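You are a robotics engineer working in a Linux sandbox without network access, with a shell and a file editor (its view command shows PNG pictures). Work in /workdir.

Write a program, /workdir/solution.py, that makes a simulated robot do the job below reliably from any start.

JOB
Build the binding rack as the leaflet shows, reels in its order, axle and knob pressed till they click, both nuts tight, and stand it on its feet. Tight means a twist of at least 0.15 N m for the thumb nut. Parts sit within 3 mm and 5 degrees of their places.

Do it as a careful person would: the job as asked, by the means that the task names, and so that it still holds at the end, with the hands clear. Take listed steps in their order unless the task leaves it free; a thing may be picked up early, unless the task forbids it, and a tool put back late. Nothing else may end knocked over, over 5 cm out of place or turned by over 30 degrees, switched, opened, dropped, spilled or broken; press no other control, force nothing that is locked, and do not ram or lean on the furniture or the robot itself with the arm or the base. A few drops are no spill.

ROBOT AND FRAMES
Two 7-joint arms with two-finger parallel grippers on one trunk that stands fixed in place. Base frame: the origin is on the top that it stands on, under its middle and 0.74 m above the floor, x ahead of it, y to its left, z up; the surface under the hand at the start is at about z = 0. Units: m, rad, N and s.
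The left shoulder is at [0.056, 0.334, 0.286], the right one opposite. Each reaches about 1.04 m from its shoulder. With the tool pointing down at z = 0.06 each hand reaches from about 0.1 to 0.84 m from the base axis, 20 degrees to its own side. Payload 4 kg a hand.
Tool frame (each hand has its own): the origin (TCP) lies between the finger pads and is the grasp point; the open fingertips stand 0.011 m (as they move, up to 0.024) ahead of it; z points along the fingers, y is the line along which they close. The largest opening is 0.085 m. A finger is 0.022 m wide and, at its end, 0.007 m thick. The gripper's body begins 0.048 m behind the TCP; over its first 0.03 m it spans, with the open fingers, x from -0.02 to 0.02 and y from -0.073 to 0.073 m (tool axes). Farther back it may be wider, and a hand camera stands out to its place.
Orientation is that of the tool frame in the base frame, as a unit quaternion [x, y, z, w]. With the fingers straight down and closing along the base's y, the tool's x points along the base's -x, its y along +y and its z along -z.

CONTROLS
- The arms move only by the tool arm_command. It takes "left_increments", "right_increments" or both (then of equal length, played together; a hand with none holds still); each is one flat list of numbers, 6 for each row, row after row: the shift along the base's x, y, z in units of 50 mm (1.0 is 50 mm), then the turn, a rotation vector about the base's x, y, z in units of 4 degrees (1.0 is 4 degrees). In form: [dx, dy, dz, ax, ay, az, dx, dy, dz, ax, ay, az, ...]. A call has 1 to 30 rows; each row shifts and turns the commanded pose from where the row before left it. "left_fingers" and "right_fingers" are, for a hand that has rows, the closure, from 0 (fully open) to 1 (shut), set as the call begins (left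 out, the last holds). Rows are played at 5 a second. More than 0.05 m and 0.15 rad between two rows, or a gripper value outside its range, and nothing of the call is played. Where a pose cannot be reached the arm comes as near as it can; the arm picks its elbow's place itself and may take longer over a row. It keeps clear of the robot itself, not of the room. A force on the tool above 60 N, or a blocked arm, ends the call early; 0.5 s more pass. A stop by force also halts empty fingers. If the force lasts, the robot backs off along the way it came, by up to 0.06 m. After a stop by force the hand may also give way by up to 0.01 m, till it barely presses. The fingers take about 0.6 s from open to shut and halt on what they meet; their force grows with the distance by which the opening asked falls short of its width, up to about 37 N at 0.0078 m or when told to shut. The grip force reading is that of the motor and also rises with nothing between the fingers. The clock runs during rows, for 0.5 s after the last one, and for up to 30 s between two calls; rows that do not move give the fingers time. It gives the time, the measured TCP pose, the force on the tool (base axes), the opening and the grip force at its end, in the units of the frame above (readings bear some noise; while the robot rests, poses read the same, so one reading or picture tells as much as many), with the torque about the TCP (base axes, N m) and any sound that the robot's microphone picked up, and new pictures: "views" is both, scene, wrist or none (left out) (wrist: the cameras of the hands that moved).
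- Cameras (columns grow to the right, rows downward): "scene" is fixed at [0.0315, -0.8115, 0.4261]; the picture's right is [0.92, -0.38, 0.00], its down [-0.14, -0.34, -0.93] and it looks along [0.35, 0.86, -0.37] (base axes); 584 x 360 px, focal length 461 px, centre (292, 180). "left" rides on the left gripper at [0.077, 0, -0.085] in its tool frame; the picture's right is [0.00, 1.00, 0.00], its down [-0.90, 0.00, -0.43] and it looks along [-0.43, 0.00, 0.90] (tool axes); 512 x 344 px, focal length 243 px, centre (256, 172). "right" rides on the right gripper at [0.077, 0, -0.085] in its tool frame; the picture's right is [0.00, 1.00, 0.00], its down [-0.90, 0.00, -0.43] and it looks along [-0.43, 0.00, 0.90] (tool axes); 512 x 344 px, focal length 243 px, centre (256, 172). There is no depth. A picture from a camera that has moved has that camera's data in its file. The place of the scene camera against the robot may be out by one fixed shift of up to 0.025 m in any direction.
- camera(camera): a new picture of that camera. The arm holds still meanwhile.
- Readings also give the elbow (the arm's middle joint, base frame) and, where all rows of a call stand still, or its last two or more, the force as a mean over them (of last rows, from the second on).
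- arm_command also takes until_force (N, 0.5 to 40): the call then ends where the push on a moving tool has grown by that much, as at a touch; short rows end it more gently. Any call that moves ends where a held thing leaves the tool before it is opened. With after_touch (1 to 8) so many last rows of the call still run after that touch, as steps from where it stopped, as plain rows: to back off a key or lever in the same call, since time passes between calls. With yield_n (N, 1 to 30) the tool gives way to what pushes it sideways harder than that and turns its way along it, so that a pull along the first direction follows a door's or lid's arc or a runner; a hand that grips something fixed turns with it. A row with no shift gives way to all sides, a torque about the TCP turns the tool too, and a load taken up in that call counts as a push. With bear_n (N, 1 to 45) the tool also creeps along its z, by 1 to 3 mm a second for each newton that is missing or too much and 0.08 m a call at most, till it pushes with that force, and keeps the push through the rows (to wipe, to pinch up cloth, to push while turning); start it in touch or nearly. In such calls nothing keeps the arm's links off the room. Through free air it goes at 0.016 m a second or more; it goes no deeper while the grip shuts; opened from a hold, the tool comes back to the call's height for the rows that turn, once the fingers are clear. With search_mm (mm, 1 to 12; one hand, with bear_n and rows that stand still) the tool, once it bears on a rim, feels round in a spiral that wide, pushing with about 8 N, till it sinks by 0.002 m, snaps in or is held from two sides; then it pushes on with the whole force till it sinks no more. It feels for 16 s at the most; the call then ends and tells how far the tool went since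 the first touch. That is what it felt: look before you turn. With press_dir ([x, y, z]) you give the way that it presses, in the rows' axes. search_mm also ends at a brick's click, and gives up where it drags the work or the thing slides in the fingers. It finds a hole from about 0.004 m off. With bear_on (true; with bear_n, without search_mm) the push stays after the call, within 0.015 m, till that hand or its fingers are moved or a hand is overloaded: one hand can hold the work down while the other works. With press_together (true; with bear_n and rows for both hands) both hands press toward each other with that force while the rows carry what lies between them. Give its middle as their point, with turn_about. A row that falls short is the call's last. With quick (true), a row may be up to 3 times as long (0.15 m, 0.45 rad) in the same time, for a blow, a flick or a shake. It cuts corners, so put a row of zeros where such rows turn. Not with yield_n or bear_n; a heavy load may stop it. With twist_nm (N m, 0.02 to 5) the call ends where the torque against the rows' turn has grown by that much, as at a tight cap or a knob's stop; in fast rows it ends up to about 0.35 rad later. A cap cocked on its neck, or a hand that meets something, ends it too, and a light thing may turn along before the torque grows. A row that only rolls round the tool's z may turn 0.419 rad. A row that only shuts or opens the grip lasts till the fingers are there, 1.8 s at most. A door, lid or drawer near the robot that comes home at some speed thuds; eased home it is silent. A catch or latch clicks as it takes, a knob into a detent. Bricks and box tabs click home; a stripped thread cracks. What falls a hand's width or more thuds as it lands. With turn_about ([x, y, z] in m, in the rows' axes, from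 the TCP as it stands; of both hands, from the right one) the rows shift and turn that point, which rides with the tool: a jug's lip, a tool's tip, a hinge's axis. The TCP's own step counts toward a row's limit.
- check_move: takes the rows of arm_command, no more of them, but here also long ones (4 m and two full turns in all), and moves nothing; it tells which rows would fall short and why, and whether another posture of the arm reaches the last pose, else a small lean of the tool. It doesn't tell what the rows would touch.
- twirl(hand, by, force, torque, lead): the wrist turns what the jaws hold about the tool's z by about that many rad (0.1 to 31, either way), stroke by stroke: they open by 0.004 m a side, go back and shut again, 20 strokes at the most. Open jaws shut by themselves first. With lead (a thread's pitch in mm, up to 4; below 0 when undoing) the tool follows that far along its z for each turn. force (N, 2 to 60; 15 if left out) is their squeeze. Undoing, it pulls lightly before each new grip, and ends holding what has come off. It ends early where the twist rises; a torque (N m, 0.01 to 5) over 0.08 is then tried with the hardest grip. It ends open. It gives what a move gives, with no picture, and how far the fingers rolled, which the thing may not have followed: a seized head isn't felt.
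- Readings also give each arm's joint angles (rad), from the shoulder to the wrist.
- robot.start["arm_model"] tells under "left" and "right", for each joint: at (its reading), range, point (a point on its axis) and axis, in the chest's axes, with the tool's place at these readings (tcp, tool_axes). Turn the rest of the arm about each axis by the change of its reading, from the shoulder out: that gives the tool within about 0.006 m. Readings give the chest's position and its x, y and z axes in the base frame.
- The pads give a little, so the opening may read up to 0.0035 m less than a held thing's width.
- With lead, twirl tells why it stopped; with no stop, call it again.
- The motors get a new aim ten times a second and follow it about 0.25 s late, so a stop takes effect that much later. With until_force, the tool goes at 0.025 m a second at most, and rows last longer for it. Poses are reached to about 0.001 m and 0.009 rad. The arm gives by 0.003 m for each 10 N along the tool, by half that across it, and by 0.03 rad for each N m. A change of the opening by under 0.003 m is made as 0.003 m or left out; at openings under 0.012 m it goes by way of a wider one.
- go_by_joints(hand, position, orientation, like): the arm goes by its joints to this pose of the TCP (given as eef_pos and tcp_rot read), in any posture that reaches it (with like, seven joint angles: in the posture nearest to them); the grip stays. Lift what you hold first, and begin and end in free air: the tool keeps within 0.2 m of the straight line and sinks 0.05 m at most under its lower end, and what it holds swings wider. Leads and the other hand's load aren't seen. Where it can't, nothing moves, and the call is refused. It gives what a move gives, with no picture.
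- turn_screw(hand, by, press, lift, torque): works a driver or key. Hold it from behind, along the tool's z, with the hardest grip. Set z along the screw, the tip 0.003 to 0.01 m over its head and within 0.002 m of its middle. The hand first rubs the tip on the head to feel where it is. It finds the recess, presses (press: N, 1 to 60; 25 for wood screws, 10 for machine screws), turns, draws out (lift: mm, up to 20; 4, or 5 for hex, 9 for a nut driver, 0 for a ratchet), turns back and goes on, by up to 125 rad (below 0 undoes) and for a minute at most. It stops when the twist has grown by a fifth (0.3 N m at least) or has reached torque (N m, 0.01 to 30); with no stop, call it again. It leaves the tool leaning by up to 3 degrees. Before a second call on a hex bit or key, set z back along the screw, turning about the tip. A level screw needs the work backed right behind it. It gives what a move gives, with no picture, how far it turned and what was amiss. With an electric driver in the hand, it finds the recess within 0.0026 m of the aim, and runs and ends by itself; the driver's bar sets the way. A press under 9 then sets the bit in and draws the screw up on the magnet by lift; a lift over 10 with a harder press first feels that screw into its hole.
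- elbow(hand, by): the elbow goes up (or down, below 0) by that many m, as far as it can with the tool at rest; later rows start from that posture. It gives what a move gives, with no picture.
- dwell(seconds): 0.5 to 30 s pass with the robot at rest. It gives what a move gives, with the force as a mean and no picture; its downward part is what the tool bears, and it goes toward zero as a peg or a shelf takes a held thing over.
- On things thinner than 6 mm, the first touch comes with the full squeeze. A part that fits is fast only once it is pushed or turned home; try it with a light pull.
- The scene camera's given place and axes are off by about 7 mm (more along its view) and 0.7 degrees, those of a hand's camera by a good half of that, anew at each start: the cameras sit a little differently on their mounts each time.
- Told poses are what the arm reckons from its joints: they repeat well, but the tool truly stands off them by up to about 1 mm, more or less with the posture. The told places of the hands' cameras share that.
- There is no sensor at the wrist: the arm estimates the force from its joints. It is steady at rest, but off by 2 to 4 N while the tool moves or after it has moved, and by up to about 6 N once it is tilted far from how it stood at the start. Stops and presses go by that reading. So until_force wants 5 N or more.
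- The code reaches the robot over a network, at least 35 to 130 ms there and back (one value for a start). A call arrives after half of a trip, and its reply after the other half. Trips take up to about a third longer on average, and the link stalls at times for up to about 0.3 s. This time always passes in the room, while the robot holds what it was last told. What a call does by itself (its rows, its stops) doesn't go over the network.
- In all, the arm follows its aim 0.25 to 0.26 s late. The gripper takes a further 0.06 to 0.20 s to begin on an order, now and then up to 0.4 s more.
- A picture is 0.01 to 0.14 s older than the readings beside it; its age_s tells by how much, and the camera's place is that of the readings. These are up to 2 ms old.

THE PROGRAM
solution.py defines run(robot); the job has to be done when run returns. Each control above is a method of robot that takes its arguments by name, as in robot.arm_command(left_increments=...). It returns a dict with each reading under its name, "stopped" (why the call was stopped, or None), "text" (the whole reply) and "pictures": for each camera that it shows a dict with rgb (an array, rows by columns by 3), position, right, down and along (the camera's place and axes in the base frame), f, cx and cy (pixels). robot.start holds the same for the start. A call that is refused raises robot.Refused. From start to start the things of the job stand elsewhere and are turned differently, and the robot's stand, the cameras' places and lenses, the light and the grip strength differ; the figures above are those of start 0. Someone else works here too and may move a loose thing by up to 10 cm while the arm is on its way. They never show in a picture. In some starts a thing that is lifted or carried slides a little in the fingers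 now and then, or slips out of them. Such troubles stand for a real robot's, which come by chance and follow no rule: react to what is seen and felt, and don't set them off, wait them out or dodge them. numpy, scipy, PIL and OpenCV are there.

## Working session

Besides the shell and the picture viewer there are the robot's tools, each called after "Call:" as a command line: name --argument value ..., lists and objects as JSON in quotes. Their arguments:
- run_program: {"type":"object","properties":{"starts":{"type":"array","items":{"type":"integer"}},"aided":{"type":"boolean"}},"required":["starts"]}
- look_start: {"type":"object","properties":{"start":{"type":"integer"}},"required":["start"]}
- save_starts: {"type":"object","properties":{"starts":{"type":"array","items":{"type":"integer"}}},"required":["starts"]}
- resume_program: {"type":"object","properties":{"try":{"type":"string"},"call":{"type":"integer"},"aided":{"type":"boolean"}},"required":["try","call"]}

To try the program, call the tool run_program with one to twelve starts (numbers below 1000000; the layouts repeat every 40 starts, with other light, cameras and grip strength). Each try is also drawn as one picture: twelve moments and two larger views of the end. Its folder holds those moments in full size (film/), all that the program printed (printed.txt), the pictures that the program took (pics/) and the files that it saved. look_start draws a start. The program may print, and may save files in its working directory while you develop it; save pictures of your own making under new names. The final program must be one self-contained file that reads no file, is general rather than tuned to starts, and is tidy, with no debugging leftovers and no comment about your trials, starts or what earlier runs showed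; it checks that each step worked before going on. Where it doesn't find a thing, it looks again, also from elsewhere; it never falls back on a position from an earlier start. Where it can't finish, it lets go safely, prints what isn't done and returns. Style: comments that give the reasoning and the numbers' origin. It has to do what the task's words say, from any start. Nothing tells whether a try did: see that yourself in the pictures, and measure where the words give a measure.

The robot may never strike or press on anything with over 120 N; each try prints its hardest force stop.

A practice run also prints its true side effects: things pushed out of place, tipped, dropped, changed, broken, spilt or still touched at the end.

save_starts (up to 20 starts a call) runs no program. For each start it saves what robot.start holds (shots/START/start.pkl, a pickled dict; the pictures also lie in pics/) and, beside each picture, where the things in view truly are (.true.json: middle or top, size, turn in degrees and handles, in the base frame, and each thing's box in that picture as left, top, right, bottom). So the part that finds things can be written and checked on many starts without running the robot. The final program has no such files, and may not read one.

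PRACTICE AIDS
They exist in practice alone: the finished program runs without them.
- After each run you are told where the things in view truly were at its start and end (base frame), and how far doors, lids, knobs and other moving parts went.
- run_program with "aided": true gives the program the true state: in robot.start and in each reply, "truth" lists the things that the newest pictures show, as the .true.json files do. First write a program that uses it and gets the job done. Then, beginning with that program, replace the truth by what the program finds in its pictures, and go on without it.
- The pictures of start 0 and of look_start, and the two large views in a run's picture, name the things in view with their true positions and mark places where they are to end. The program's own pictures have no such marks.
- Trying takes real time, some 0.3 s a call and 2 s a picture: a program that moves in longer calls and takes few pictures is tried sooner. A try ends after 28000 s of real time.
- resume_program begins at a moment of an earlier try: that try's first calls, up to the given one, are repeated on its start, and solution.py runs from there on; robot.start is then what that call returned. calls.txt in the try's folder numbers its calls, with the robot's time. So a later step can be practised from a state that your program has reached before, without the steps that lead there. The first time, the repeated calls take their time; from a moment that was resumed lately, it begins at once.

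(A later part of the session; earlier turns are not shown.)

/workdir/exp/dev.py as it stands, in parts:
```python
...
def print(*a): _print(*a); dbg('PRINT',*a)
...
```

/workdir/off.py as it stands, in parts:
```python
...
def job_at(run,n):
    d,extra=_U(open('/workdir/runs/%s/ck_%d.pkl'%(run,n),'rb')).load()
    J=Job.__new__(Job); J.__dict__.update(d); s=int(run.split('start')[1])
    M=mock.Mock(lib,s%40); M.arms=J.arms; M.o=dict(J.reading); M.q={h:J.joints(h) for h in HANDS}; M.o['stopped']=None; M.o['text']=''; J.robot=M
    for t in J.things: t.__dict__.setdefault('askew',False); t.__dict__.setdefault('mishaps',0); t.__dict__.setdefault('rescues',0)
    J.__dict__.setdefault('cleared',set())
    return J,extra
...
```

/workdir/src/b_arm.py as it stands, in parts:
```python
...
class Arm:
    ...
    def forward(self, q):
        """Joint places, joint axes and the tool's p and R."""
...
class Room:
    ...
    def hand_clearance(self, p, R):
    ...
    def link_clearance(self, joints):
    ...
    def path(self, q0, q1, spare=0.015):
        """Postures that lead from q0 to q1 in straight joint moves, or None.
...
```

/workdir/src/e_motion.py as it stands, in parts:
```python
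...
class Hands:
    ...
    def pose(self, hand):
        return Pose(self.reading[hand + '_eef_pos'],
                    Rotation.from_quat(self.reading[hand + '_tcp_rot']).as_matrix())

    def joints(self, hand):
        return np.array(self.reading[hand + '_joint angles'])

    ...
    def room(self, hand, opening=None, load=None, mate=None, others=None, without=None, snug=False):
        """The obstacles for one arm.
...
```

Call:
run_program --starts '[96,97,98,99,100,101,102,103,104,105,106,107]' --aided true

```text
start 96: the program ran to its end; ended at 126 s after 58 calls; force stops 0; side effects: none; picture: runs/031_start96/film.png
truly, at the start (base frame, m): rack frame middle [0.381, 0.053, 0.107], turned -91.0 degrees; spacer ring middle [0.296, 0.225, 0.005], turned 37.0 degrees; binding reel middle [0.33, -0.318, 0.015], turned -100.0 degrees; spacer ring middle [0.24, -0.184, 0.005], turned -138.0 degrees; binding reel middle [0.237, -0.049, 0.015], turned 155.0 degrees; spacer ring middle [0.349, 0.209, 0.005], turned -93.0 degrees; binding reel middle [0.415, -0.433, 0.015], turned -10.0 degrees; spacer ring middle [0.165, -0.095, 0.005], turned -113.0 degrees; binding reel middle [0.098, -0.185, 0.015], turned -51.0 degrees; spacer ring middle [0.316, -0.177, 0.005], turned 156.0 degrees; rail sleeve middle [0.502, 0.383, 0.06], turned -63.0 degrees; rail sleeve middle [0.525, 0.339, 0.06], turned -63.0 degrees; rail sleeve middle [0.547, 0.294, 0.06], turned -63.0 degrees; rail sleeve middle [0.57, 0.25, 0.06], turned -63.0 degrees; end cheek middle [0.158, 0.084, 0.007], turned -172.0 degrees; reel axle middle [0.478, 0.43, 0.11], turned -63.0 degrees
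truly, at the end (base frame, m): rack frame middle [0.382, 0.054, 0.107], turned -91.0 degrees; spacer ring middle [0.296, 0.225, 0.005], turned 37.0 degrees; binding reel middle [0.33, -0.318, 0.015], turned -100.0 degrees; spacer ring middle [0.24, -0.184, 0.005], turned -138.0 degrees; binding reel middle [0.237, -0.049, 0.015], turned 155.0 degrees; spacer ring middle [0.349, 0.209, 0.005], turned -93.0 degrees; binding reel middle [0.415, -0.433, 0.015], turned -10.0 degrees; spacer ring middle [0.165, -0.095, 0.005], turned -113.0 degrees; binding reel middle [0.098, -0.185, 0.015], turned -51.0 degrees; spacer ring middle [0.316, -0.177, 0.005], turned 156.0 degrees; rail sleeve middle [0.501, 0.383, 0.06], turned -63.0 degrees; rail sleeve middle [0.524, 0.338, 0.06], turned -63.0 degrees; rail sleeve middle [0.547, 0.294, 0.06], turned -63.0 degrees; rail sleeve middle [0.57, 0.25, 0.06], turned -63.0 degrees; end cheek middle [0.158, 0.084, 0.007], turned -172.0 degrees; reel axle middle [0.415, 0.053, 0.108], turned -106.0 degrees
Mishap: the left arm found no way back
Mishap: the left arm found no way back
Mishap: the left arm found no way back
Mishap: the left arm found no way back
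Mishap: the left arm found no way back
Mishap: the left arm found no way back
Mishap: the left arm found no way back
Mishap: the left arm found no way back
Mishap: the left arm found no way back
Mishap: the left arm found no way back
Stopped: that did not get better with more tries. Not done: spacer, reel, spacer, reel, spacer, reel, spacer, reel, spacer, sleeve, sleeve, sleeve, sleeve, cheek, nut, nut, knob, standing the rack up

start 97: the program ran to its end; ended at 1384 s after 836 calls; force stops 0; side effects: none; picture: runs/031_start97/film.png
truly, at the start (base frame, m): rack frame middle [0.376, -0.141, 0.107], turned -22.0 degrees; spacer ring middle [0.415, -0.28, 0.005], turned 93.0 degrees; binding reel middle [0.209, -0.377, 0.015], turned 108.0 degrees; spacer ring middle [0.295, -0.558, 0.005], turned -96.0 degrees; binding reel middle [0.301, -0.282, 0.015], turned 116.0 degrees; spacer ring middle [0.191, -0.283, 0.005], turned 170.0 degrees; binding reel middle [0.382, -0.5, 0.015], turned 50.0 degrees; spacer ring middle [0.295, -0.36, 0.005], turned -173.0 degrees; binding reel middle [0.153, -0.205, 0.015], turned -169.0 degrees; spacer ring middle [0.427, -0.402, 0.005], turned 122.0 degrees; rail sleeve middle [0.463, 0.162, 0.06], turned -78.0 degrees; rail sleeve middle [0.474, 0.113, 0.06], turned -78.0 degrees; rail sleeve middle [0.484, 0.064, 0.06], turned -78.0 degrees; rail sleeve middle [0.495, 0.015, 0.06], turned -78.0 degrees; end cheek middle [0.066, 0.183, 0.007], turned 107.0 degrees; reel axle middle [0.452, 0.214, 0.11], turned -78.0 degrees
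truly, at the end (base frame, m): rack frame middle [0.245, 0.016, 0.059], turned -137.0 degrees; binding reel middle [0.29, -0.032, 0.092], turned 43.0 degrees; binding reel middle [0.262, -0.002, 0.091], turned -135.0 degrees; spacer ring middle [0.22, 0.042, 0.091], turned -137.0 degrees; binding reel middle [0.234, 0.027, 0.091], turned 44.0 degrees; spacer ring middle [0.248, 0.013, 0.091], turned -136.0 degrees; binding reel middle [0.207, 0.056, 0.091], turned 43.0 degrees; spacer ring middle [0.193, 0.071, 0.091], turned 43.0 degrees; rail sleeve middle [0.182, 0.007, 0.018], turned -136.0 degrees; rail sleeve middle [0.257, 0.078, 0.018], turned -137.0 degrees; rail sleeve middle [0.242, -0.056, 0.018], turned -137.0 degrees; rail sleeve middle [0.318, 0.015, 0.018], turned 43.0 degrees; end cheek middle [0.185, 0.08, 0.059], turned -137.0 degrees; reel axle middle [0.245, 0.016, 0.092], turned -123.0 degrees; thumb nut middle [0.138, 0.053, 0.018], turned 43.0 degrees; thumb nut middle [0.213, 0.125, 0.018], turned -136.0 degrees
Mishap: the cheek does not come to rest in its place
The rack is built and stands on its feet.

start 98: the program ran to its end; ended at 2043 s after 1175 calls; force stops 0; side effects: none; picture: runs/031_start98/film.png
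truly, at the start (base frame, m): rack frame middle [0.221, 0.046, 0.107], turned 8.0 degrees; spacer ring middle [0.226, 0.157, 0.005], turned -60.0 degrees; binding reel middle [0.296, -0.267, 0.015], turned 162.0 degrees; spacer ring middle [0.368, 0.052, 0.005], turned -2.0 degrees; binding reel middle [0.149, -0.209, 0.015], turned -58.0 degrees; spacer ring middle [0.407, -0.267, 0.005], turned -136.0 degrees; binding reel middle [0.369, -0.088, 0.015], turned 76.0 degrees; spacer ring middle [0.224, -0.059, 0.005], turned 87.0 degrees; binding reel middle [0.488, -0.34, 0.015], turned 63.0 degrees; rail sleeve middle [0.46, 0.42, 0.06], turned -103.0 degrees; rail sleeve middle [0.449, 0.372, 0.06], turned -103.0 degrees; rail sleeve middle [0.438, 0.323, 0.06], turned -103.0 degrees; rail sleeve middle [0.426, 0.274, 0.06], turned -103.0 degrees; end cheek middle [0.244, 0.299, 0.007], turned -171.0 degrees; reel axle middle [0.472, 0.472, 0.11], turned -103.0 degrees; thumb nut middle [0.329, 0.096, 0.007], turned 178.0 degrees
truly, at the end (base frame, m): rack frame middle [0.392, -0.067, 0.059], turned 46.0 degrees; spacer ring middle [0.447, -0.12, 0.091], turned 46.0 degrees; binding reel middle [0.345, -0.022, 0.092], turned -134.0 degrees; spacer ring middle [0.331, -0.008, 0.092], turned 45.0 degrees; binding reel middle [0.375, -0.051, 0.092], turned 47.0 degrees; binding reel middle [0.404, -0.079, 0.092], turned 45.0 degrees; spacer ring middle [0.36, -0.036, 0.092], turned -134.0 degrees; binding reel middle [0.433, -0.106, 0.091], turned 53.0 degrees; rail sleeve middle [0.383, -0.131, 0.018], turned -134.0 degrees; rail sleeve middle [0.456, -0.055, 0.019], turned -134.0 degrees; rail sleeve middle [0.392, 0.004, 0.019], turned 46.0 degrees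; rail sleeve middle [0.32, -0.07, 0.018], turned -134.0 degrees; end cheek middle [0.456, -0.128, 0.059], turned 46.0 degrees; thumb nut middle [0.502, -0.1, 0.019], turned -134.0 degrees; thumb nut middle [0.43, -0.175, 0.018], turned 46.0 degrees; axle knob middle [0.469, -0.141, 0.092], turned -134.0 degrees
Mishap: the spacer slipped out of the left hand
Mishap: the spacer does not come to rest in its place
Mishap: the teal reel slipped out of the left hand
Mishap: the knob slipped out of the right hand
Mishap: the knob slipped out of the right hand
The rack is built and stands on its feet.

start 99: the program ran to its end; ended at 1404 s after 879 calls; force stops 0; side effects: none; picture: runs/031_start99/film.png
truly, at the start (base frame, m): rack frame middle [0.361, 0.115, 0.107], turned -100.0 degrees; spacer ring middle [0.487, 0.167, 0.005], turned 115.0 degrees; binding reel middle [0.338, -0.291, 0.015], turned 88.0 degrees; spacer ring middle [0.28, -0.209, 0.005], turned -43.0 degrees; binding reel middle [0.494, -0.322, 0.015], turned 65.0 degrees; spacer ring middle [0.271, -0.089, 0.005], turned -37.0 degrees; binding reel middle [0.09, -0.114, 0.015], turned -11.0 degrees; spacer ring middle [0.183, -0.112, 0.005], turned 101.0 degrees; binding reel middle [0.373, -0.023, 0.015], turned 28.0 degrees; spacer ring middle [0.45, -0.206, 0.005], turned 70.0 degrees; rail sleeve middle [0.478, 0.414, 0.06], turned -89.0 degrees; rail sleeve middle [0.48, 0.364, 0.06], turned -89.0 degrees; rail sleeve middle [0.481, 0.314, 0.06], turned -89.0 degrees; rail sleeve middle [0.482, 0.264, 0.06], turned -89.0 degrees; end cheek middle [0.169, 0.055, 0.007], turned 4.0 degrees; reel axle middle [0.477, 0.467, 0.11], turned -89.0 degrees
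truly, at the end (base frame, m): rack frame middle [0.245, -0.066, 0.059], turned -45.0 degrees; spacer ring middle [0.191, -0.119, 0.091], turned 135.0 degrees; binding reel middle [0.291, -0.02, 0.091], turned 135.0 degrees; spacer ring middle [0.305, -0.006, 0.092], turned -45.0 degrees; binding reel middle [0.261, -0.049, 0.091], turned 135.0 degrees; spacer ring middle [0.276, -0.034, 0.092], turned -45.0 degrees; binding reel middle [0.233, -0.077, 0.091], turned -45.0 degrees; spacer ring middle [0.219, -0.091, 0.091], turned 135.0 degrees; binding reel middle [0.205, -0.105, 0.091], turned 135.0 degrees; spacer ring middle [0.247, -0.063, 0.091], turned 135.0 degrees; rail sleeve middle [0.317, -0.068, 0.019], turned -46.0 degrees; rail sleeve middle [0.255, -0.129, 0.018], turned -45.0 degrees; rail sleeve middle [0.182, -0.055, 0.018], turned -45.0 degrees; rail sleeve middle [0.243, 0.006, 0.019], turned 135.0 degrees; end cheek middle [0.182, -0.128, 0.059], turned -45.0 degrees; reel axle middle [0.244, -0.066, 0.092], turned -45.0 degrees
The rack is built and stands on its feet.

start 100: the program ran to its end; ended at 1388 s after 848 calls; force stops 0; side effects: none; picture: runs/031_start100/film.png
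truly, at the start (base frame, m): rack frame middle [0.39, 0.018, 0.107], turned 122.0 degrees; spacer ring middle [0.328, -0.154, 0.005], turned -69.0 degrees; binding reel middle [0.263, -0.341, 0.015], turned 163.0 degrees; spacer ring middle [0.45, -0.137, 0.005], turned -24.0 degrees; binding reel middle [0.344, -0.278, 0.015], turned -177.0 degrees; spacer ring middle [0.27, -0.05, 0.005], turned 167.0 degrees; binding reel middle [0.475, -0.416, 0.015], turned 48.0 degrees; spacer ring middle [0.167, -0.075, 0.005], turned 163.0 degrees; binding reel middle [0.221, 0.026, 0.015], turned -32.0 degrees; spacer ring middle [0.358, -0.38, 0.005], turned 97.0 degrees; rail sleeve middle [0.525, 0.325, 0.06], turned -97.0 degrees; rail sleeve middle [0.519, 0.275, 0.06], turned -97.0 degrees; rail sleeve middle [0.513, 0.226, 0.06], turned -97.0 degrees; rail sleeve middle [0.506, 0.176, 0.06], turned -97.0 degrees; end cheek middle [0.266, 0.245, 0.007], turned 123.0 degrees; reel axle middle [0.532, 0.378, 0.11], turned -97.0 degrees
truly, at the end (base frame, m): rack frame middle [0.205, -0.119, 0.059], turned -44.0 degrees; spacer ring middle [0.18, -0.144, 0.092], turned 136.0 degrees; binding reel middle [0.251, -0.072, 0.091], turned -44.0 degrees; spacer ring middle [0.208, -0.116, 0.091], turned 136.0 degrees; binding reel middle [0.223, -0.101, 0.091], turned -44.0 degrees; spacer ring middle [0.237, -0.086, 0.091], turned -44.0 degrees; binding reel middle [0.194, -0.13, 0.092], turned -45.0 degrees; spacer ring middle [0.153, -0.173, 0.092], turned -43.0 degrees; binding reel middle [0.166, -0.159, 0.092], turned -45.0 degrees; spacer ring middle [0.265, -0.058, 0.091], turned 136.0 degrees; rail sleeve middle [0.203, -0.047, 0.018], turned -44.0 degrees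; rail sleeve middle [0.278, -0.12, 0.019], turned 135.0 degrees; rail sleeve middle [0.142, -0.109, 0.018], turned 135.0 degrees; rail sleeve middle [0.217, -0.182, 0.018], turned 135.0 degrees; end cheek middle [0.144, -0.182, 0.059], turned -44.0 degrees; reel axle middle [0.205, -0.119, 0.092], turned 87.0 degrees
Mishap: the nut does not come to rest in its place
The rack is built and stands on its feet.

start 101: the program ran to its end; ended at 1385 s after 864 calls; force stops 0; side effects: none; picture: runs/031_start101/film.png
truly, at the start (base frame, m): rack frame middle [0.342, 0.157, 0.107], turned -139.0 degrees; spacer ring middle [0.462, -0.23, 0.005], turned -171.0 degrees; binding reel middle [0.313, -0.034, 0.015], turned -93.0 degrees; spacer ring middle [0.187, -0.161, 0.005], turned -37.0 degrees; spacer ring middle [0.454, -0.099, 0.005], turned -52.0 degrees; binding reel middle [0.382, -0.13, 0.015], turned -76.0 degrees; spacer ring middle [0.467, 0.219, 0.005], turned -7.0 degrees; binding reel middle [0.335, -0.281, 0.015], turned 88.0 degrees; spacer ring middle [0.482, -0.162, 0.005], turned 148.0 degrees; rail sleeve middle [0.436, 0.447, 0.06], turned -85.0 degrees; rail sleeve middle [0.44, 0.398, 0.06], turned -85.0 degrees; rail sleeve middle [0.444, 0.348, 0.06], turned -85.0 degrees; rail sleeve middle [0.448, 0.298, 0.06], turned -85.0 degrees; end cheek middle [0.181, 0.478, 0.007], turned 179.0 degrees; reel axle middle [0.432, 0.5, 0.11], turned -85.0 degrees; thumb nut middle [0.198, 0.282, 0.007], turned -93.0 degrees
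truly, at the end (base frame, m): rack frame middle [0.203, 0.215, 0.059], turned -135.0 degrees; spacer ring middle [0.149, 0.269, 0.092], turned -135.0 degrees; binding reel middle [0.249, 0.169, 0.092], turned -135.0 degrees; spacer ring middle [0.207, 0.211, 0.092], turned 45.0 degrees; binding reel middle [0.221, 0.197, 0.092], turned -135.0 degrees; binding reel middle [0.192, 0.226, 0.092], turned 44.0 degrees; binding reel middle [0.163, 0.254, 0.092], turned 45.0 degrees; spacer ring middle [0.178, 0.24, 0.092], turned -135.0 degrees; rail sleeve middle [0.275, 0.216, 0.018], turned -135.0 degrees; rail sleeve middle [0.201, 0.143, 0.018], turned 45.0 degrees; rail sleeve middle [0.139, 0.204, 0.018], turned -135.0 degrees; rail sleeve middle [0.213, 0.278, 0.018], turned -135.0 degrees; end cheek middle [0.14, 0.277, 0.059], turned -135.0 degrees; thumb nut middle [0.094, 0.249, 0.019], turned -135.0 degrees; thumb nut middle [0.168, 0.323, 0.018], turned 45.0 degrees; axle knob middle [0.128, 0.29, 0.092], turned 45.0 degrees
Mishap: the purple reel does not come to rest in its place
The rack is built and stands on its feet.

start 102: the program ran to its end; ended at 1477 s after 891 calls; force stops 0; side effects: none; picture: runs/031_start102/film.png
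truly, at the start (base frame, m): rack frame middle [0.249, 0.266, 0.107], turned -36.0 degrees; spacer ring middle [0.425, -0.104, 0.005], turned 49.0 degrees; binding reel middle [0.445, -0.444, 0.015], turned -39.0 degrees; spacer ring middle [0.3, -0.096, 0.005], turned 67.0 degrees; binding reel middle [0.197, -0.378, 0.015], turned -9.0 degrees; spacer ring middle [0.257, -0.251, 0.005], turned -172.0 degrees; binding reel middle [0.027, -0.207, 0.015], turned -87.0 degrees; spacer ring middle [0.386, 0.101, 0.005], turned -61.0 degrees; binding reel middle [0.109, -0.045, 0.015], turned 179.0 degrees; spacer ring middle [0.303, -0.428, 0.005], turned 56.0 degrees; rail sleeve middle [0.425, 0.332, 0.06], turned -77.0 degrees; rail sleeve middle [0.436, 0.284, 0.06], turned -77.0 degrees; rail sleeve middle [0.447, 0.235, 0.06], turned -77.0 degrees; rail sleeve middle [0.458, 0.186, 0.06], turned -77.0 degrees; end cheek middle [0.253, 0.062, 0.007], turned -157.0 degrees; reel axle middle [0.413, 0.384, 0.11], turned -77.0 degrees
truly, at the end (base frame, m): rack frame middle [0.211, -0.073, 0.059], turned -44.0 degrees; spacer ring middle [0.214, -0.07, 0.091], turned 137.0 degrees; binding reel middle [0.255, -0.026, 0.091], turned 136.0 degrees; spacer ring middle [0.241, -0.041, 0.091], turned -44.0 degrees; binding reel middle [0.228, -0.055, 0.091], turned -44.0 degrees; spacer ring middle [0.186, -0.098, 0.091], turned 136.0 degrees; binding reel middle [0.2, -0.084, 0.091], turned 134.0 degrees; binding reel middle [0.172, -0.113, 0.091], turned 136.0 degrees; spacer ring middle [0.158, -0.127, 0.092], turned -44.0 degrees; rail sleeve middle [0.208, -0.001, 0.018], turned 136.0 degrees; rail sleeve middle [0.223, -0.136, 0.019], turned -43.0 degrees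; rail sleeve middle [0.147, -0.064, 0.018], turned -43.0 degrees; rail sleeve middle [0.284, -0.073, 0.019], turned -43.0 degrees; end cheek middle [0.15, -0.136, 0.059], turned -44.0 degrees; reel axle middle [0.209, -0.074, 0.092], turned 135.0 degrees; thumb nut middle [0.179, -0.182, 0.018], turned 136.0 degrees
Mishap: the spacer slipped out of the left hand
The rack is built and stands on its feet.

start 103: the program ran to its end; ended at 1427 s after 891 calls; force stops 0; side effects: none; picture: runs/031_start103/film.png
truly, at the start (base frame, m): rack frame middle [0.339, 0.122, 0.107], turned -96.0 degrees; spacer ring middle [0.467, 0.129, 0.005], turned -55.0 degrees; binding reel middle [0.311, -0.063, 0.015], turned 142.0 degrees; spacer ring middle [0.441, 0.064, 0.005], turned 65.0 degrees; binding reel middle [0.341, -0.161, 0.015], turned -8.0 degrees; spacer ring middle [0.237, 0.076, 0.005], turned 163.0 degrees; binding reel middle [0.144, 0.046, 0.015], turned -178.0 degrees; spacer ring middle [0.369, 0.008, 0.005], turned 168.0 degrees; binding reel middle [0.124, -0.215, 0.015], turned -61.0 degrees; spacer ring middle [0.483, -0.222, 0.005], turned -73.0 degrees; rail sleeve middle [0.545, 0.456, 0.06], turned -93.0 degrees; rail sleeve middle [0.542, 0.406, 0.06], turned -93.0 degrees; rail sleeve middle [0.54, 0.356, 0.06], turned -93.0 degrees; rail sleeve middle [0.537, 0.306, 0.06], turned -93.0 degrees; end cheek middle [0.354, 0.293, 0.007], turned 176.0 degrees; reel axle middle [0.548, 0.509, 0.11], turned -93.0 degrees
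truly, at the end (base frame, m): rack frame middle [0.243, -0.016, 0.059], turned -44.0 degrees; spacer ring middle [0.19, -0.07, 0.091], turned -44.0 degrees; binding reel middle [0.288, 0.031, 0.092], turned 136.0 degrees; spacer ring middle [0.275, 0.016, 0.092], turned -44.0 degrees; binding reel middle [0.26, 0.001, 0.092], turned -45.0 degrees; spacer ring middle [0.246, -0.013, 0.092], turned -44.0 degrees; binding reel middle [0.232, -0.027, 0.091], turned -44.0 degrees; spacer ring middle [0.302, 0.045, 0.092], turned -44.0 degrees; binding reel middle [0.204, -0.056, 0.091], turned -44.0 degrees; spacer ring middle [0.218, -0.042, 0.092], turned -44.0 degrees; rail sleeve middle [0.24, 0.056, 0.018], turned -44.0 degrees; rail sleeve middle [0.315, -0.017, 0.019], turned 136.0 degrees; rail sleeve middle [0.254, -0.079, 0.019], turned -44.0 degrees; rail sleeve middle [0.18, -0.007, 0.018], turned -44.0 degrees; end cheek middle [0.181, -0.079, 0.059], turned -44.0 degrees; reel axle middle [0.242, -0.017, 0.092], turned -44.0 degrees
Mishap: the spacer does not come to rest in its place
Mishap: no free way leads to the place for the spacer
The rack is built and stands on its feet.

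start 104: the program ran to its end; ended at 1634 s after 965 calls; force stops 0; side effects: none; picture: runs/031_start104/film.png
truly, at the start (base frame, m): rack frame middle [0.401, 0.046, 0.107], turned 101.0 degrees; spacer ring middle [0.139, -0.036, 0.005], turned 109.0 degrees; binding reel middle [0.239, -0.381, 0.015], turned -125.0 degrees; spacer ring middle [0.435, -0.201, 0.005], turned -96.0 degrees; binding reel middle [0.339, -0.238, 0.015], turned -89.0 degrees; spacer ring middle [0.252, 0.013, 0.005], turned 19.0 degrees; binding reel middle [0.394, -0.441, 0.015], turned -76.0 degrees; spacer ring middle [0.362, -0.155, 0.005], turned 136.0 degrees; binding reel middle [0.18, -0.196, 0.015], turned 68.0 degrees; spacer ring middle [0.368, -0.073, 0.005], turned -104.0 degrees; rail sleeve middle [0.445, 0.38, 0.06], turned -69.0 degrees; rail sleeve middle [0.463, 0.333, 0.06], turned -69.0 degrees; rail sleeve middle [0.48, 0.286, 0.06], turned -69.0 degrees; rail sleeve middle [0.498, 0.24, 0.06], turned -69.0 degrees; end cheek middle [0.217, 0.146, 0.007], turned -54.0 degrees; reel axle middle [0.426, 0.429, 0.11], turned -69.0 degrees
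truly, at the end (base frame, m): rack frame middle [0.205, -0.068, 0.059], turned -45.0 degrees; spacer ring middle [0.208, -0.065, 0.091], turned 135.0 degrees; binding reel middle [0.251, -0.021, 0.092], turned -44.0 degrees; spacer ring middle [0.18, -0.093, 0.091], turned 135.0 degrees; binding reel middle [0.223, -0.05, 0.091], turned 135.0 degrees; spacer ring middle [0.265, -0.007, 0.091], turned 133.0 degrees; binding reel middle [0.194, -0.079, 0.091], turned 27.0 degrees; spacer ring middle [0.237, -0.035, 0.091], turned -44.0 degrees; binding reel middle [0.166, -0.107, 0.091], turned -45.0 degrees; spacer ring middle [0.152, -0.122, 0.091], turned 135.0 degrees; rail sleeve middle [0.142, -0.058, 0.018], turned 135.0 degrees; rail sleeve middle [0.277, -0.068, 0.018], turned -45.0 degrees; rail sleeve middle [0.216, -0.131, 0.018], turned 135.0 degrees; rail sleeve middle [0.203, 0.005, 0.018], turned -45.0 degrees; end cheek middle [0.144, -0.13, 0.059], turned -45.0 degrees; reel axle middle [0.205, -0.068, 0.092], turned 135.0 degrees
Mishap: the yellow reel slipped out of the right hand
Mishap: the spacer slipped out of the right hand
Mishap: the sleeve slipped out of the left hand
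The rack is built and stands on its feet.

start 105: the program ran to its end; ended at 1461 s after 888 calls; force stops 0; side effects: none; picture: runs/031_start105/film.png
truly, at the start (base frame, m): rack frame middle [0.356, -0.011, 0.107], turned -89.0 degrees; spacer ring middle [0.405, -0.357, 0.005], turned 111.0 degrees; binding reel middle [0.242, -0.026, 0.015], turned -178.0 degrees; spacer ring middle [0.581, 0.169, 0.005], turned -172.0 degrees; binding reel middle [0.321, -0.221, 0.015], turned -142.0 degrees; spacer ring middle [0.376, -0.129, 0.005], turned -71.0 degrees; spacer ring middle [0.207, -0.27, 0.005], turned -140.0 degrees; binding reel middle [0.319, -0.36, 0.015], turned 144.0 degrees; spacer ring middle [0.201, -0.429, 0.005], turned 136.0 degrees; rail sleeve middle [0.461, 0.264, 0.06], turned -92.0 degrees; rail sleeve middle [0.46, 0.214, 0.06], turned -92.0 degrees; rail sleeve middle [0.458, 0.164, 0.06], turned -92.0 degrees; rail sleeve middle [0.457, 0.114, 0.06], turned -92.0 degrees; end cheek middle [0.311, 0.179, 0.007], turned 68.0 degrees; reel axle middle [0.463, 0.317, 0.11], turned -92.0 degrees; thumb nut middle [0.543, 0.264, 0.007], turned 164.0 degrees
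truly, at the end (base frame, m): rack frame middle [0.161, -0.067, 0.059], turned -45.0 degrees; spacer ring middle [0.107, -0.121, 0.091], turned -45.0 degrees; binding reel middle [0.207, -0.021, 0.092], turned 141.0 degrees; spacer ring middle [0.193, -0.035, 0.092], turned 135.0 degrees; binding reel middle [0.178, -0.05, 0.091], turned -44.0 degrees; spacer ring middle [0.164, -0.064, 0.091], turned -45.0 degrees; binding reel middle [0.15, -0.078, 0.091], turned 132.0 degrees; spacer ring middle [0.136, -0.092, 0.091], turned 135.0 degrees; binding reel middle [0.121, -0.107, 0.091], turned 135.0 degrees; spacer ring middle [0.222, -0.007, 0.092], turned 135.0 degrees; rail sleeve middle [0.16, 0.005, 0.019], turned -45.0 degrees; rail sleeve middle [0.233, -0.068, 0.019], turned 135.0 degrees; rail sleeve middle [0.172, -0.13, 0.018], turned -45.0 degrees; rail sleeve middle [0.098, -0.057, 0.018], turned -45.0 degrees; end cheek middle [0.099, -0.129, 0.059], turned -45.0 degrees; reel axle middle [0.161, -0.068, 0.092], turned -45.0 degrees
Mishap: the spacer slipped out of the right hand
Mishap: the sleeve slipped out of the left hand
The rack is built and stands on its feet.

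start 106: the program ran to its end; ended at 1466 s after 906 calls; force stops 0; side effects: none; picture: runs/031_start106/film.png
truly, at the start (base frame, m): rack frame middle [0.224, -0.052, 0.107], turned -113.0 degrees; spacer ring middle [0.384, -0.161, 0.005], turned 161.0 degrees; binding reel middle [0.439, -0.232, 0.015], turned 95.0 degrees; spacer ring middle [0.451, -0.394, 0.005], turned -88.0 degrees; binding reel middle [0.24, -0.489, 0.015], turned -87.0 degrees; spacer ring middle [0.414, -0.094, 0.005], turned -26.0 degrees; binding reel middle [0.191, -0.303, 0.015], turned 26.0 degrees; spacer ring middle [0.436, -0.453, 0.005], turned -159.0 degrees; binding reel middle [0.335, -0.34, 0.015], turned 84.0 degrees; spacer ring middle [0.431, -0.329, 0.005], turned 16.0 degrees; rail sleeve middle [0.461, 0.316, 0.06], turned -99.0 degrees; rail sleeve middle [0.453, 0.267, 0.06], turned -99.0 degrees; rail sleeve middle [0.445, 0.217, 0.06], turned -99.0 degrees; rail sleeve middle [0.437, 0.168, 0.06], turned -99.0 degrees; end cheek middle [0.234, 0.195, 0.007], turned 164.0 degrees; reel axle middle [0.469, 0.368, 0.11], turned -99.0 degrees
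truly, at the end (base frame, m): rack frame middle [0.162, 0.114, 0.059], turned -134.0 degrees; binding reel middle [0.209, 0.068, 0.091], turned -134.0 degrees; binding reel middle [0.151, 0.125, 0.091], turned 46.0 degrees; binding reel middle [0.123, 0.153, 0.091], turned 44.0 degrees; rail sleeve middle [0.162, 0.042, 0.018], turned 46.0 degrees; rail sleeve middle [0.234, 0.116, 0.018], turned 46.0 degrees; end cheek middle [0.099, 0.175, 0.059], turned -134.0 degrees; reel axle middle [0.162, 0.114, 0.092], turned -134.0 degrees; thumb nut middle [0.126, 0.222, 0.018], turned -134.0 degrees; thumb nut middle [0.053, 0.147, 0.018], turned 46.0 degrees; axle knob middle [0.087, 0.188, 0.092], turned -135.0 degrees
Mishap: the yellow reel is no longer where it was
Mishap: the yellow reel slipped out of the right hand
Mishap: the frame is no longer where it was
The rack is built and stands on its feet.

start 107: the program ran to its end; ended at 1424 s after 835 calls; force stops 0; side effects: none; picture: runs/031_start107/film.png
truly, at the start (base frame, m): rack frame middle [0.316, 0.159, 0.107], turned 109.0 degrees; spacer ring middle [0.096, 0.027, 0.005], turned 33.0 degrees; binding reel middle [0.469, -0.266, 0.015], turned -164.0 degrees; spacer ring middle [0.489, -0.075, 0.005], turned -130.0 degrees; binding reel middle [0.343, -0.082, 0.015], turned 58.0 degrees; spacer ring middle [0.452, 0.105, 0.005], turned -47.0 degrees; binding reel middle [0.092, -0.154, 0.015], turned 33.0 degrees; spacer ring middle [0.41, 0.001, 0.005], turned -50.0 degrees; binding reel middle [0.232, -0.283, 0.015], turned -168.0 degrees; spacer ring middle [0.248, 0.019, 0.005], turned 67.0 degrees; rail sleeve middle [0.458, 0.325, 0.06], turned -82.0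 degrees; rail sleeve middle [0.466, 0.276, 0.06], turned -82.0 degrees; rail sleeve middle [0.473, 0.226, 0.06], turned -82.0 degrees; rail sleeve middle [0.48, 0.177, 0.06], turned -82.0 degrees; end cheek middle [0.258, 0.385, 0.007], turned 84.0 degrees; reel axle middle [0.451, 0.377, 0.11], turned -82.0 degrees
truly, at the end (base frame, m): rack frame middle [0.28, -0.064, 0.059], turned 0.0 degrees; spacer ring middle [0.28, -0.14, 0.091], turned 1.0 degrees; binding reel middle [0.279, 0.001, 0.092], turned 0.0 degrees; spacer ring middle [0.28, -0.1, 0.091], turned -179.0 degrees; binding reel middle [0.28, -0.04, 0.092], turned -180.0 degrees; spacer ring middle [0.28, -0.06, 0.092], turned -180.0 degrees; binding reel middle [0.28, -0.08, 0.091], turned -180.0 degrees; spacer ring middle [0.279, 0.021, 0.092], turned -180.0 degrees; binding reel middle [0.28, -0.12, 0.091], turned 1.0 degrees; spacer ring middle [0.28, -0.019, 0.092], turned -180.0 degrees; rail sleeve middle [0.228, -0.015, 0.018], turned -180.0 degrees; rail sleeve middle [0.332, -0.014, 0.018], turned -180.0 degrees; rail sleeve middle [0.228, -0.102, 0.018], turned -180.0 degrees; rail sleeve middle [0.332, -0.101, 0.018], turned -180.0 degrees; end cheek middle [0.28, -0.152, 0.059], turned 0.0 degrees; reel axle middle [0.28, -0.065, 0.092], turned -179.0 degrees
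Mishap: the yellow reel is no longer where it was
The rack is built and stands on its feet.
```

```bash
cd /workdir; grep -v "^PRINT\|ckpt" runs/031_start96/dev.txt | tail -8 | cut -c1-170; cat > tmp/c96.py <<'E'
from off import *
J,_=job_at('031_start96',int(sys.argv[1]))
h='left'; q=J.joints(h); A=J.arms[h]
print(h,q,J.pose(h).p,J.pose(h).R[:,2],J.corner,J.floor,'home',J.homes[h].q,J.homes[h].poses[0].p)
print('right',J.joints('right'),J.pose('right').p)
r=J.room(h); 
for qq in (q,J.homes[h].q):
    j,_,p,R=A.forward(qq[None]); print(r.hand_clearance(p,R),r.link_clearance(j))
Q=np.linspace(q,J.homes[h].q,21); j,_,p,R=A.forward(Q); print(r.hand_clearance(p,R).round(3)); print(r.link_clearance(j).round(3)); print(R[:,2,2].round(2))
print(r.path(q,J.homes[h].q), r.path(q,J.homes[h].q,0.004))
E
ls runs/031_start96/*.pkl; ./py tmp/c96.py $(ls runs/031_start96 | grep ck_ | sed 's/ck_//;s/.pkl//' | sort -n | tail -1)
```

```text
  52 t119 r124 arm_c l 2  [0.4155 0.0532 0.1711] F [-1.4  1.1 11.5] w 0.0096  
  53 t120 r125 arm_c l 2  [0.4163 0.0522 0.1709] F [-2.3  1.9 15.8] w 0.0096  
  54 t121 r127 arm_c l 2  [0.4153 0.0523 0.17  ] F [-3.6  2.2 17.5] w 0.0096  ['heard: snap']
  55 t122 r130 arm_c l 5  [0.4152 0.0535 0.1702] F [-0.7  0.1  0.7] w 0.0096  
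  56 t124 r131 arm_c l 1 {'left_fingers': 0.72} [0.4152 0.0535 0.1701] F [-0.2  0.7  0.4] w 0.0236  
  57 t125 r132 arm_c l 5  [0.4152 0.0536 0.1996] F [ 0.5  0.  -2.2] w 0.0236  
  58 t126 r133 arm_c l 4  [0.4142 0.0533 0.2207] F [ 0.3  0.2 -1.5] w 0.0236  
real 150 s, cpu 28 s
runs/031_start96/ck_24.pkl
runs/031_start96/ck_39.pkl
runs/031_start96/ck_58.pkl
runs/031_start96/searches.pkl
runs/031_start96/start.pkl
runs/031_start96/views_00.pkl
left [ 0.621  0.415 -0.056  1.621  0.026  1.107  0.906] [0.4142 0.0533 0.2207] [ 0.  0. -1.] [0.75  0.645] 0.0 home [-0.787  -0.1412  0.0031  1.5294  0.0005  1.7533  0.0048] [0.237  0.5069 0.45  ]
right [-0.047 -0.19   0.564  1.543  0.103  1.763 -0.166] [ 0.2369 -0.5065  0.4497]
[0.0033] [0.06]
[0.0319] [0.06]
[0.003 0.008 0.06  0.06  0.06  0.06  0.06  0.06  0.06  0.06  0.06  0.06  0.06  0.06  0.06  0.06  0.06  0.06  0.052 0.04  0.032]
[0.06 0.06 0.06 0.06 0.06 0.06 0.06 0.06 0.06 0.06 0.06 0.06 0.06 0.06 0.06 0.06 0.06 0.06 0.06 0.06 0.06]
[-1. -1. -1. -1. -1. -1. -1. -1. -1. -1. -1. -1. -1. -1. -1. -1. -1. -1. -1. -1. -1.]
None None
```

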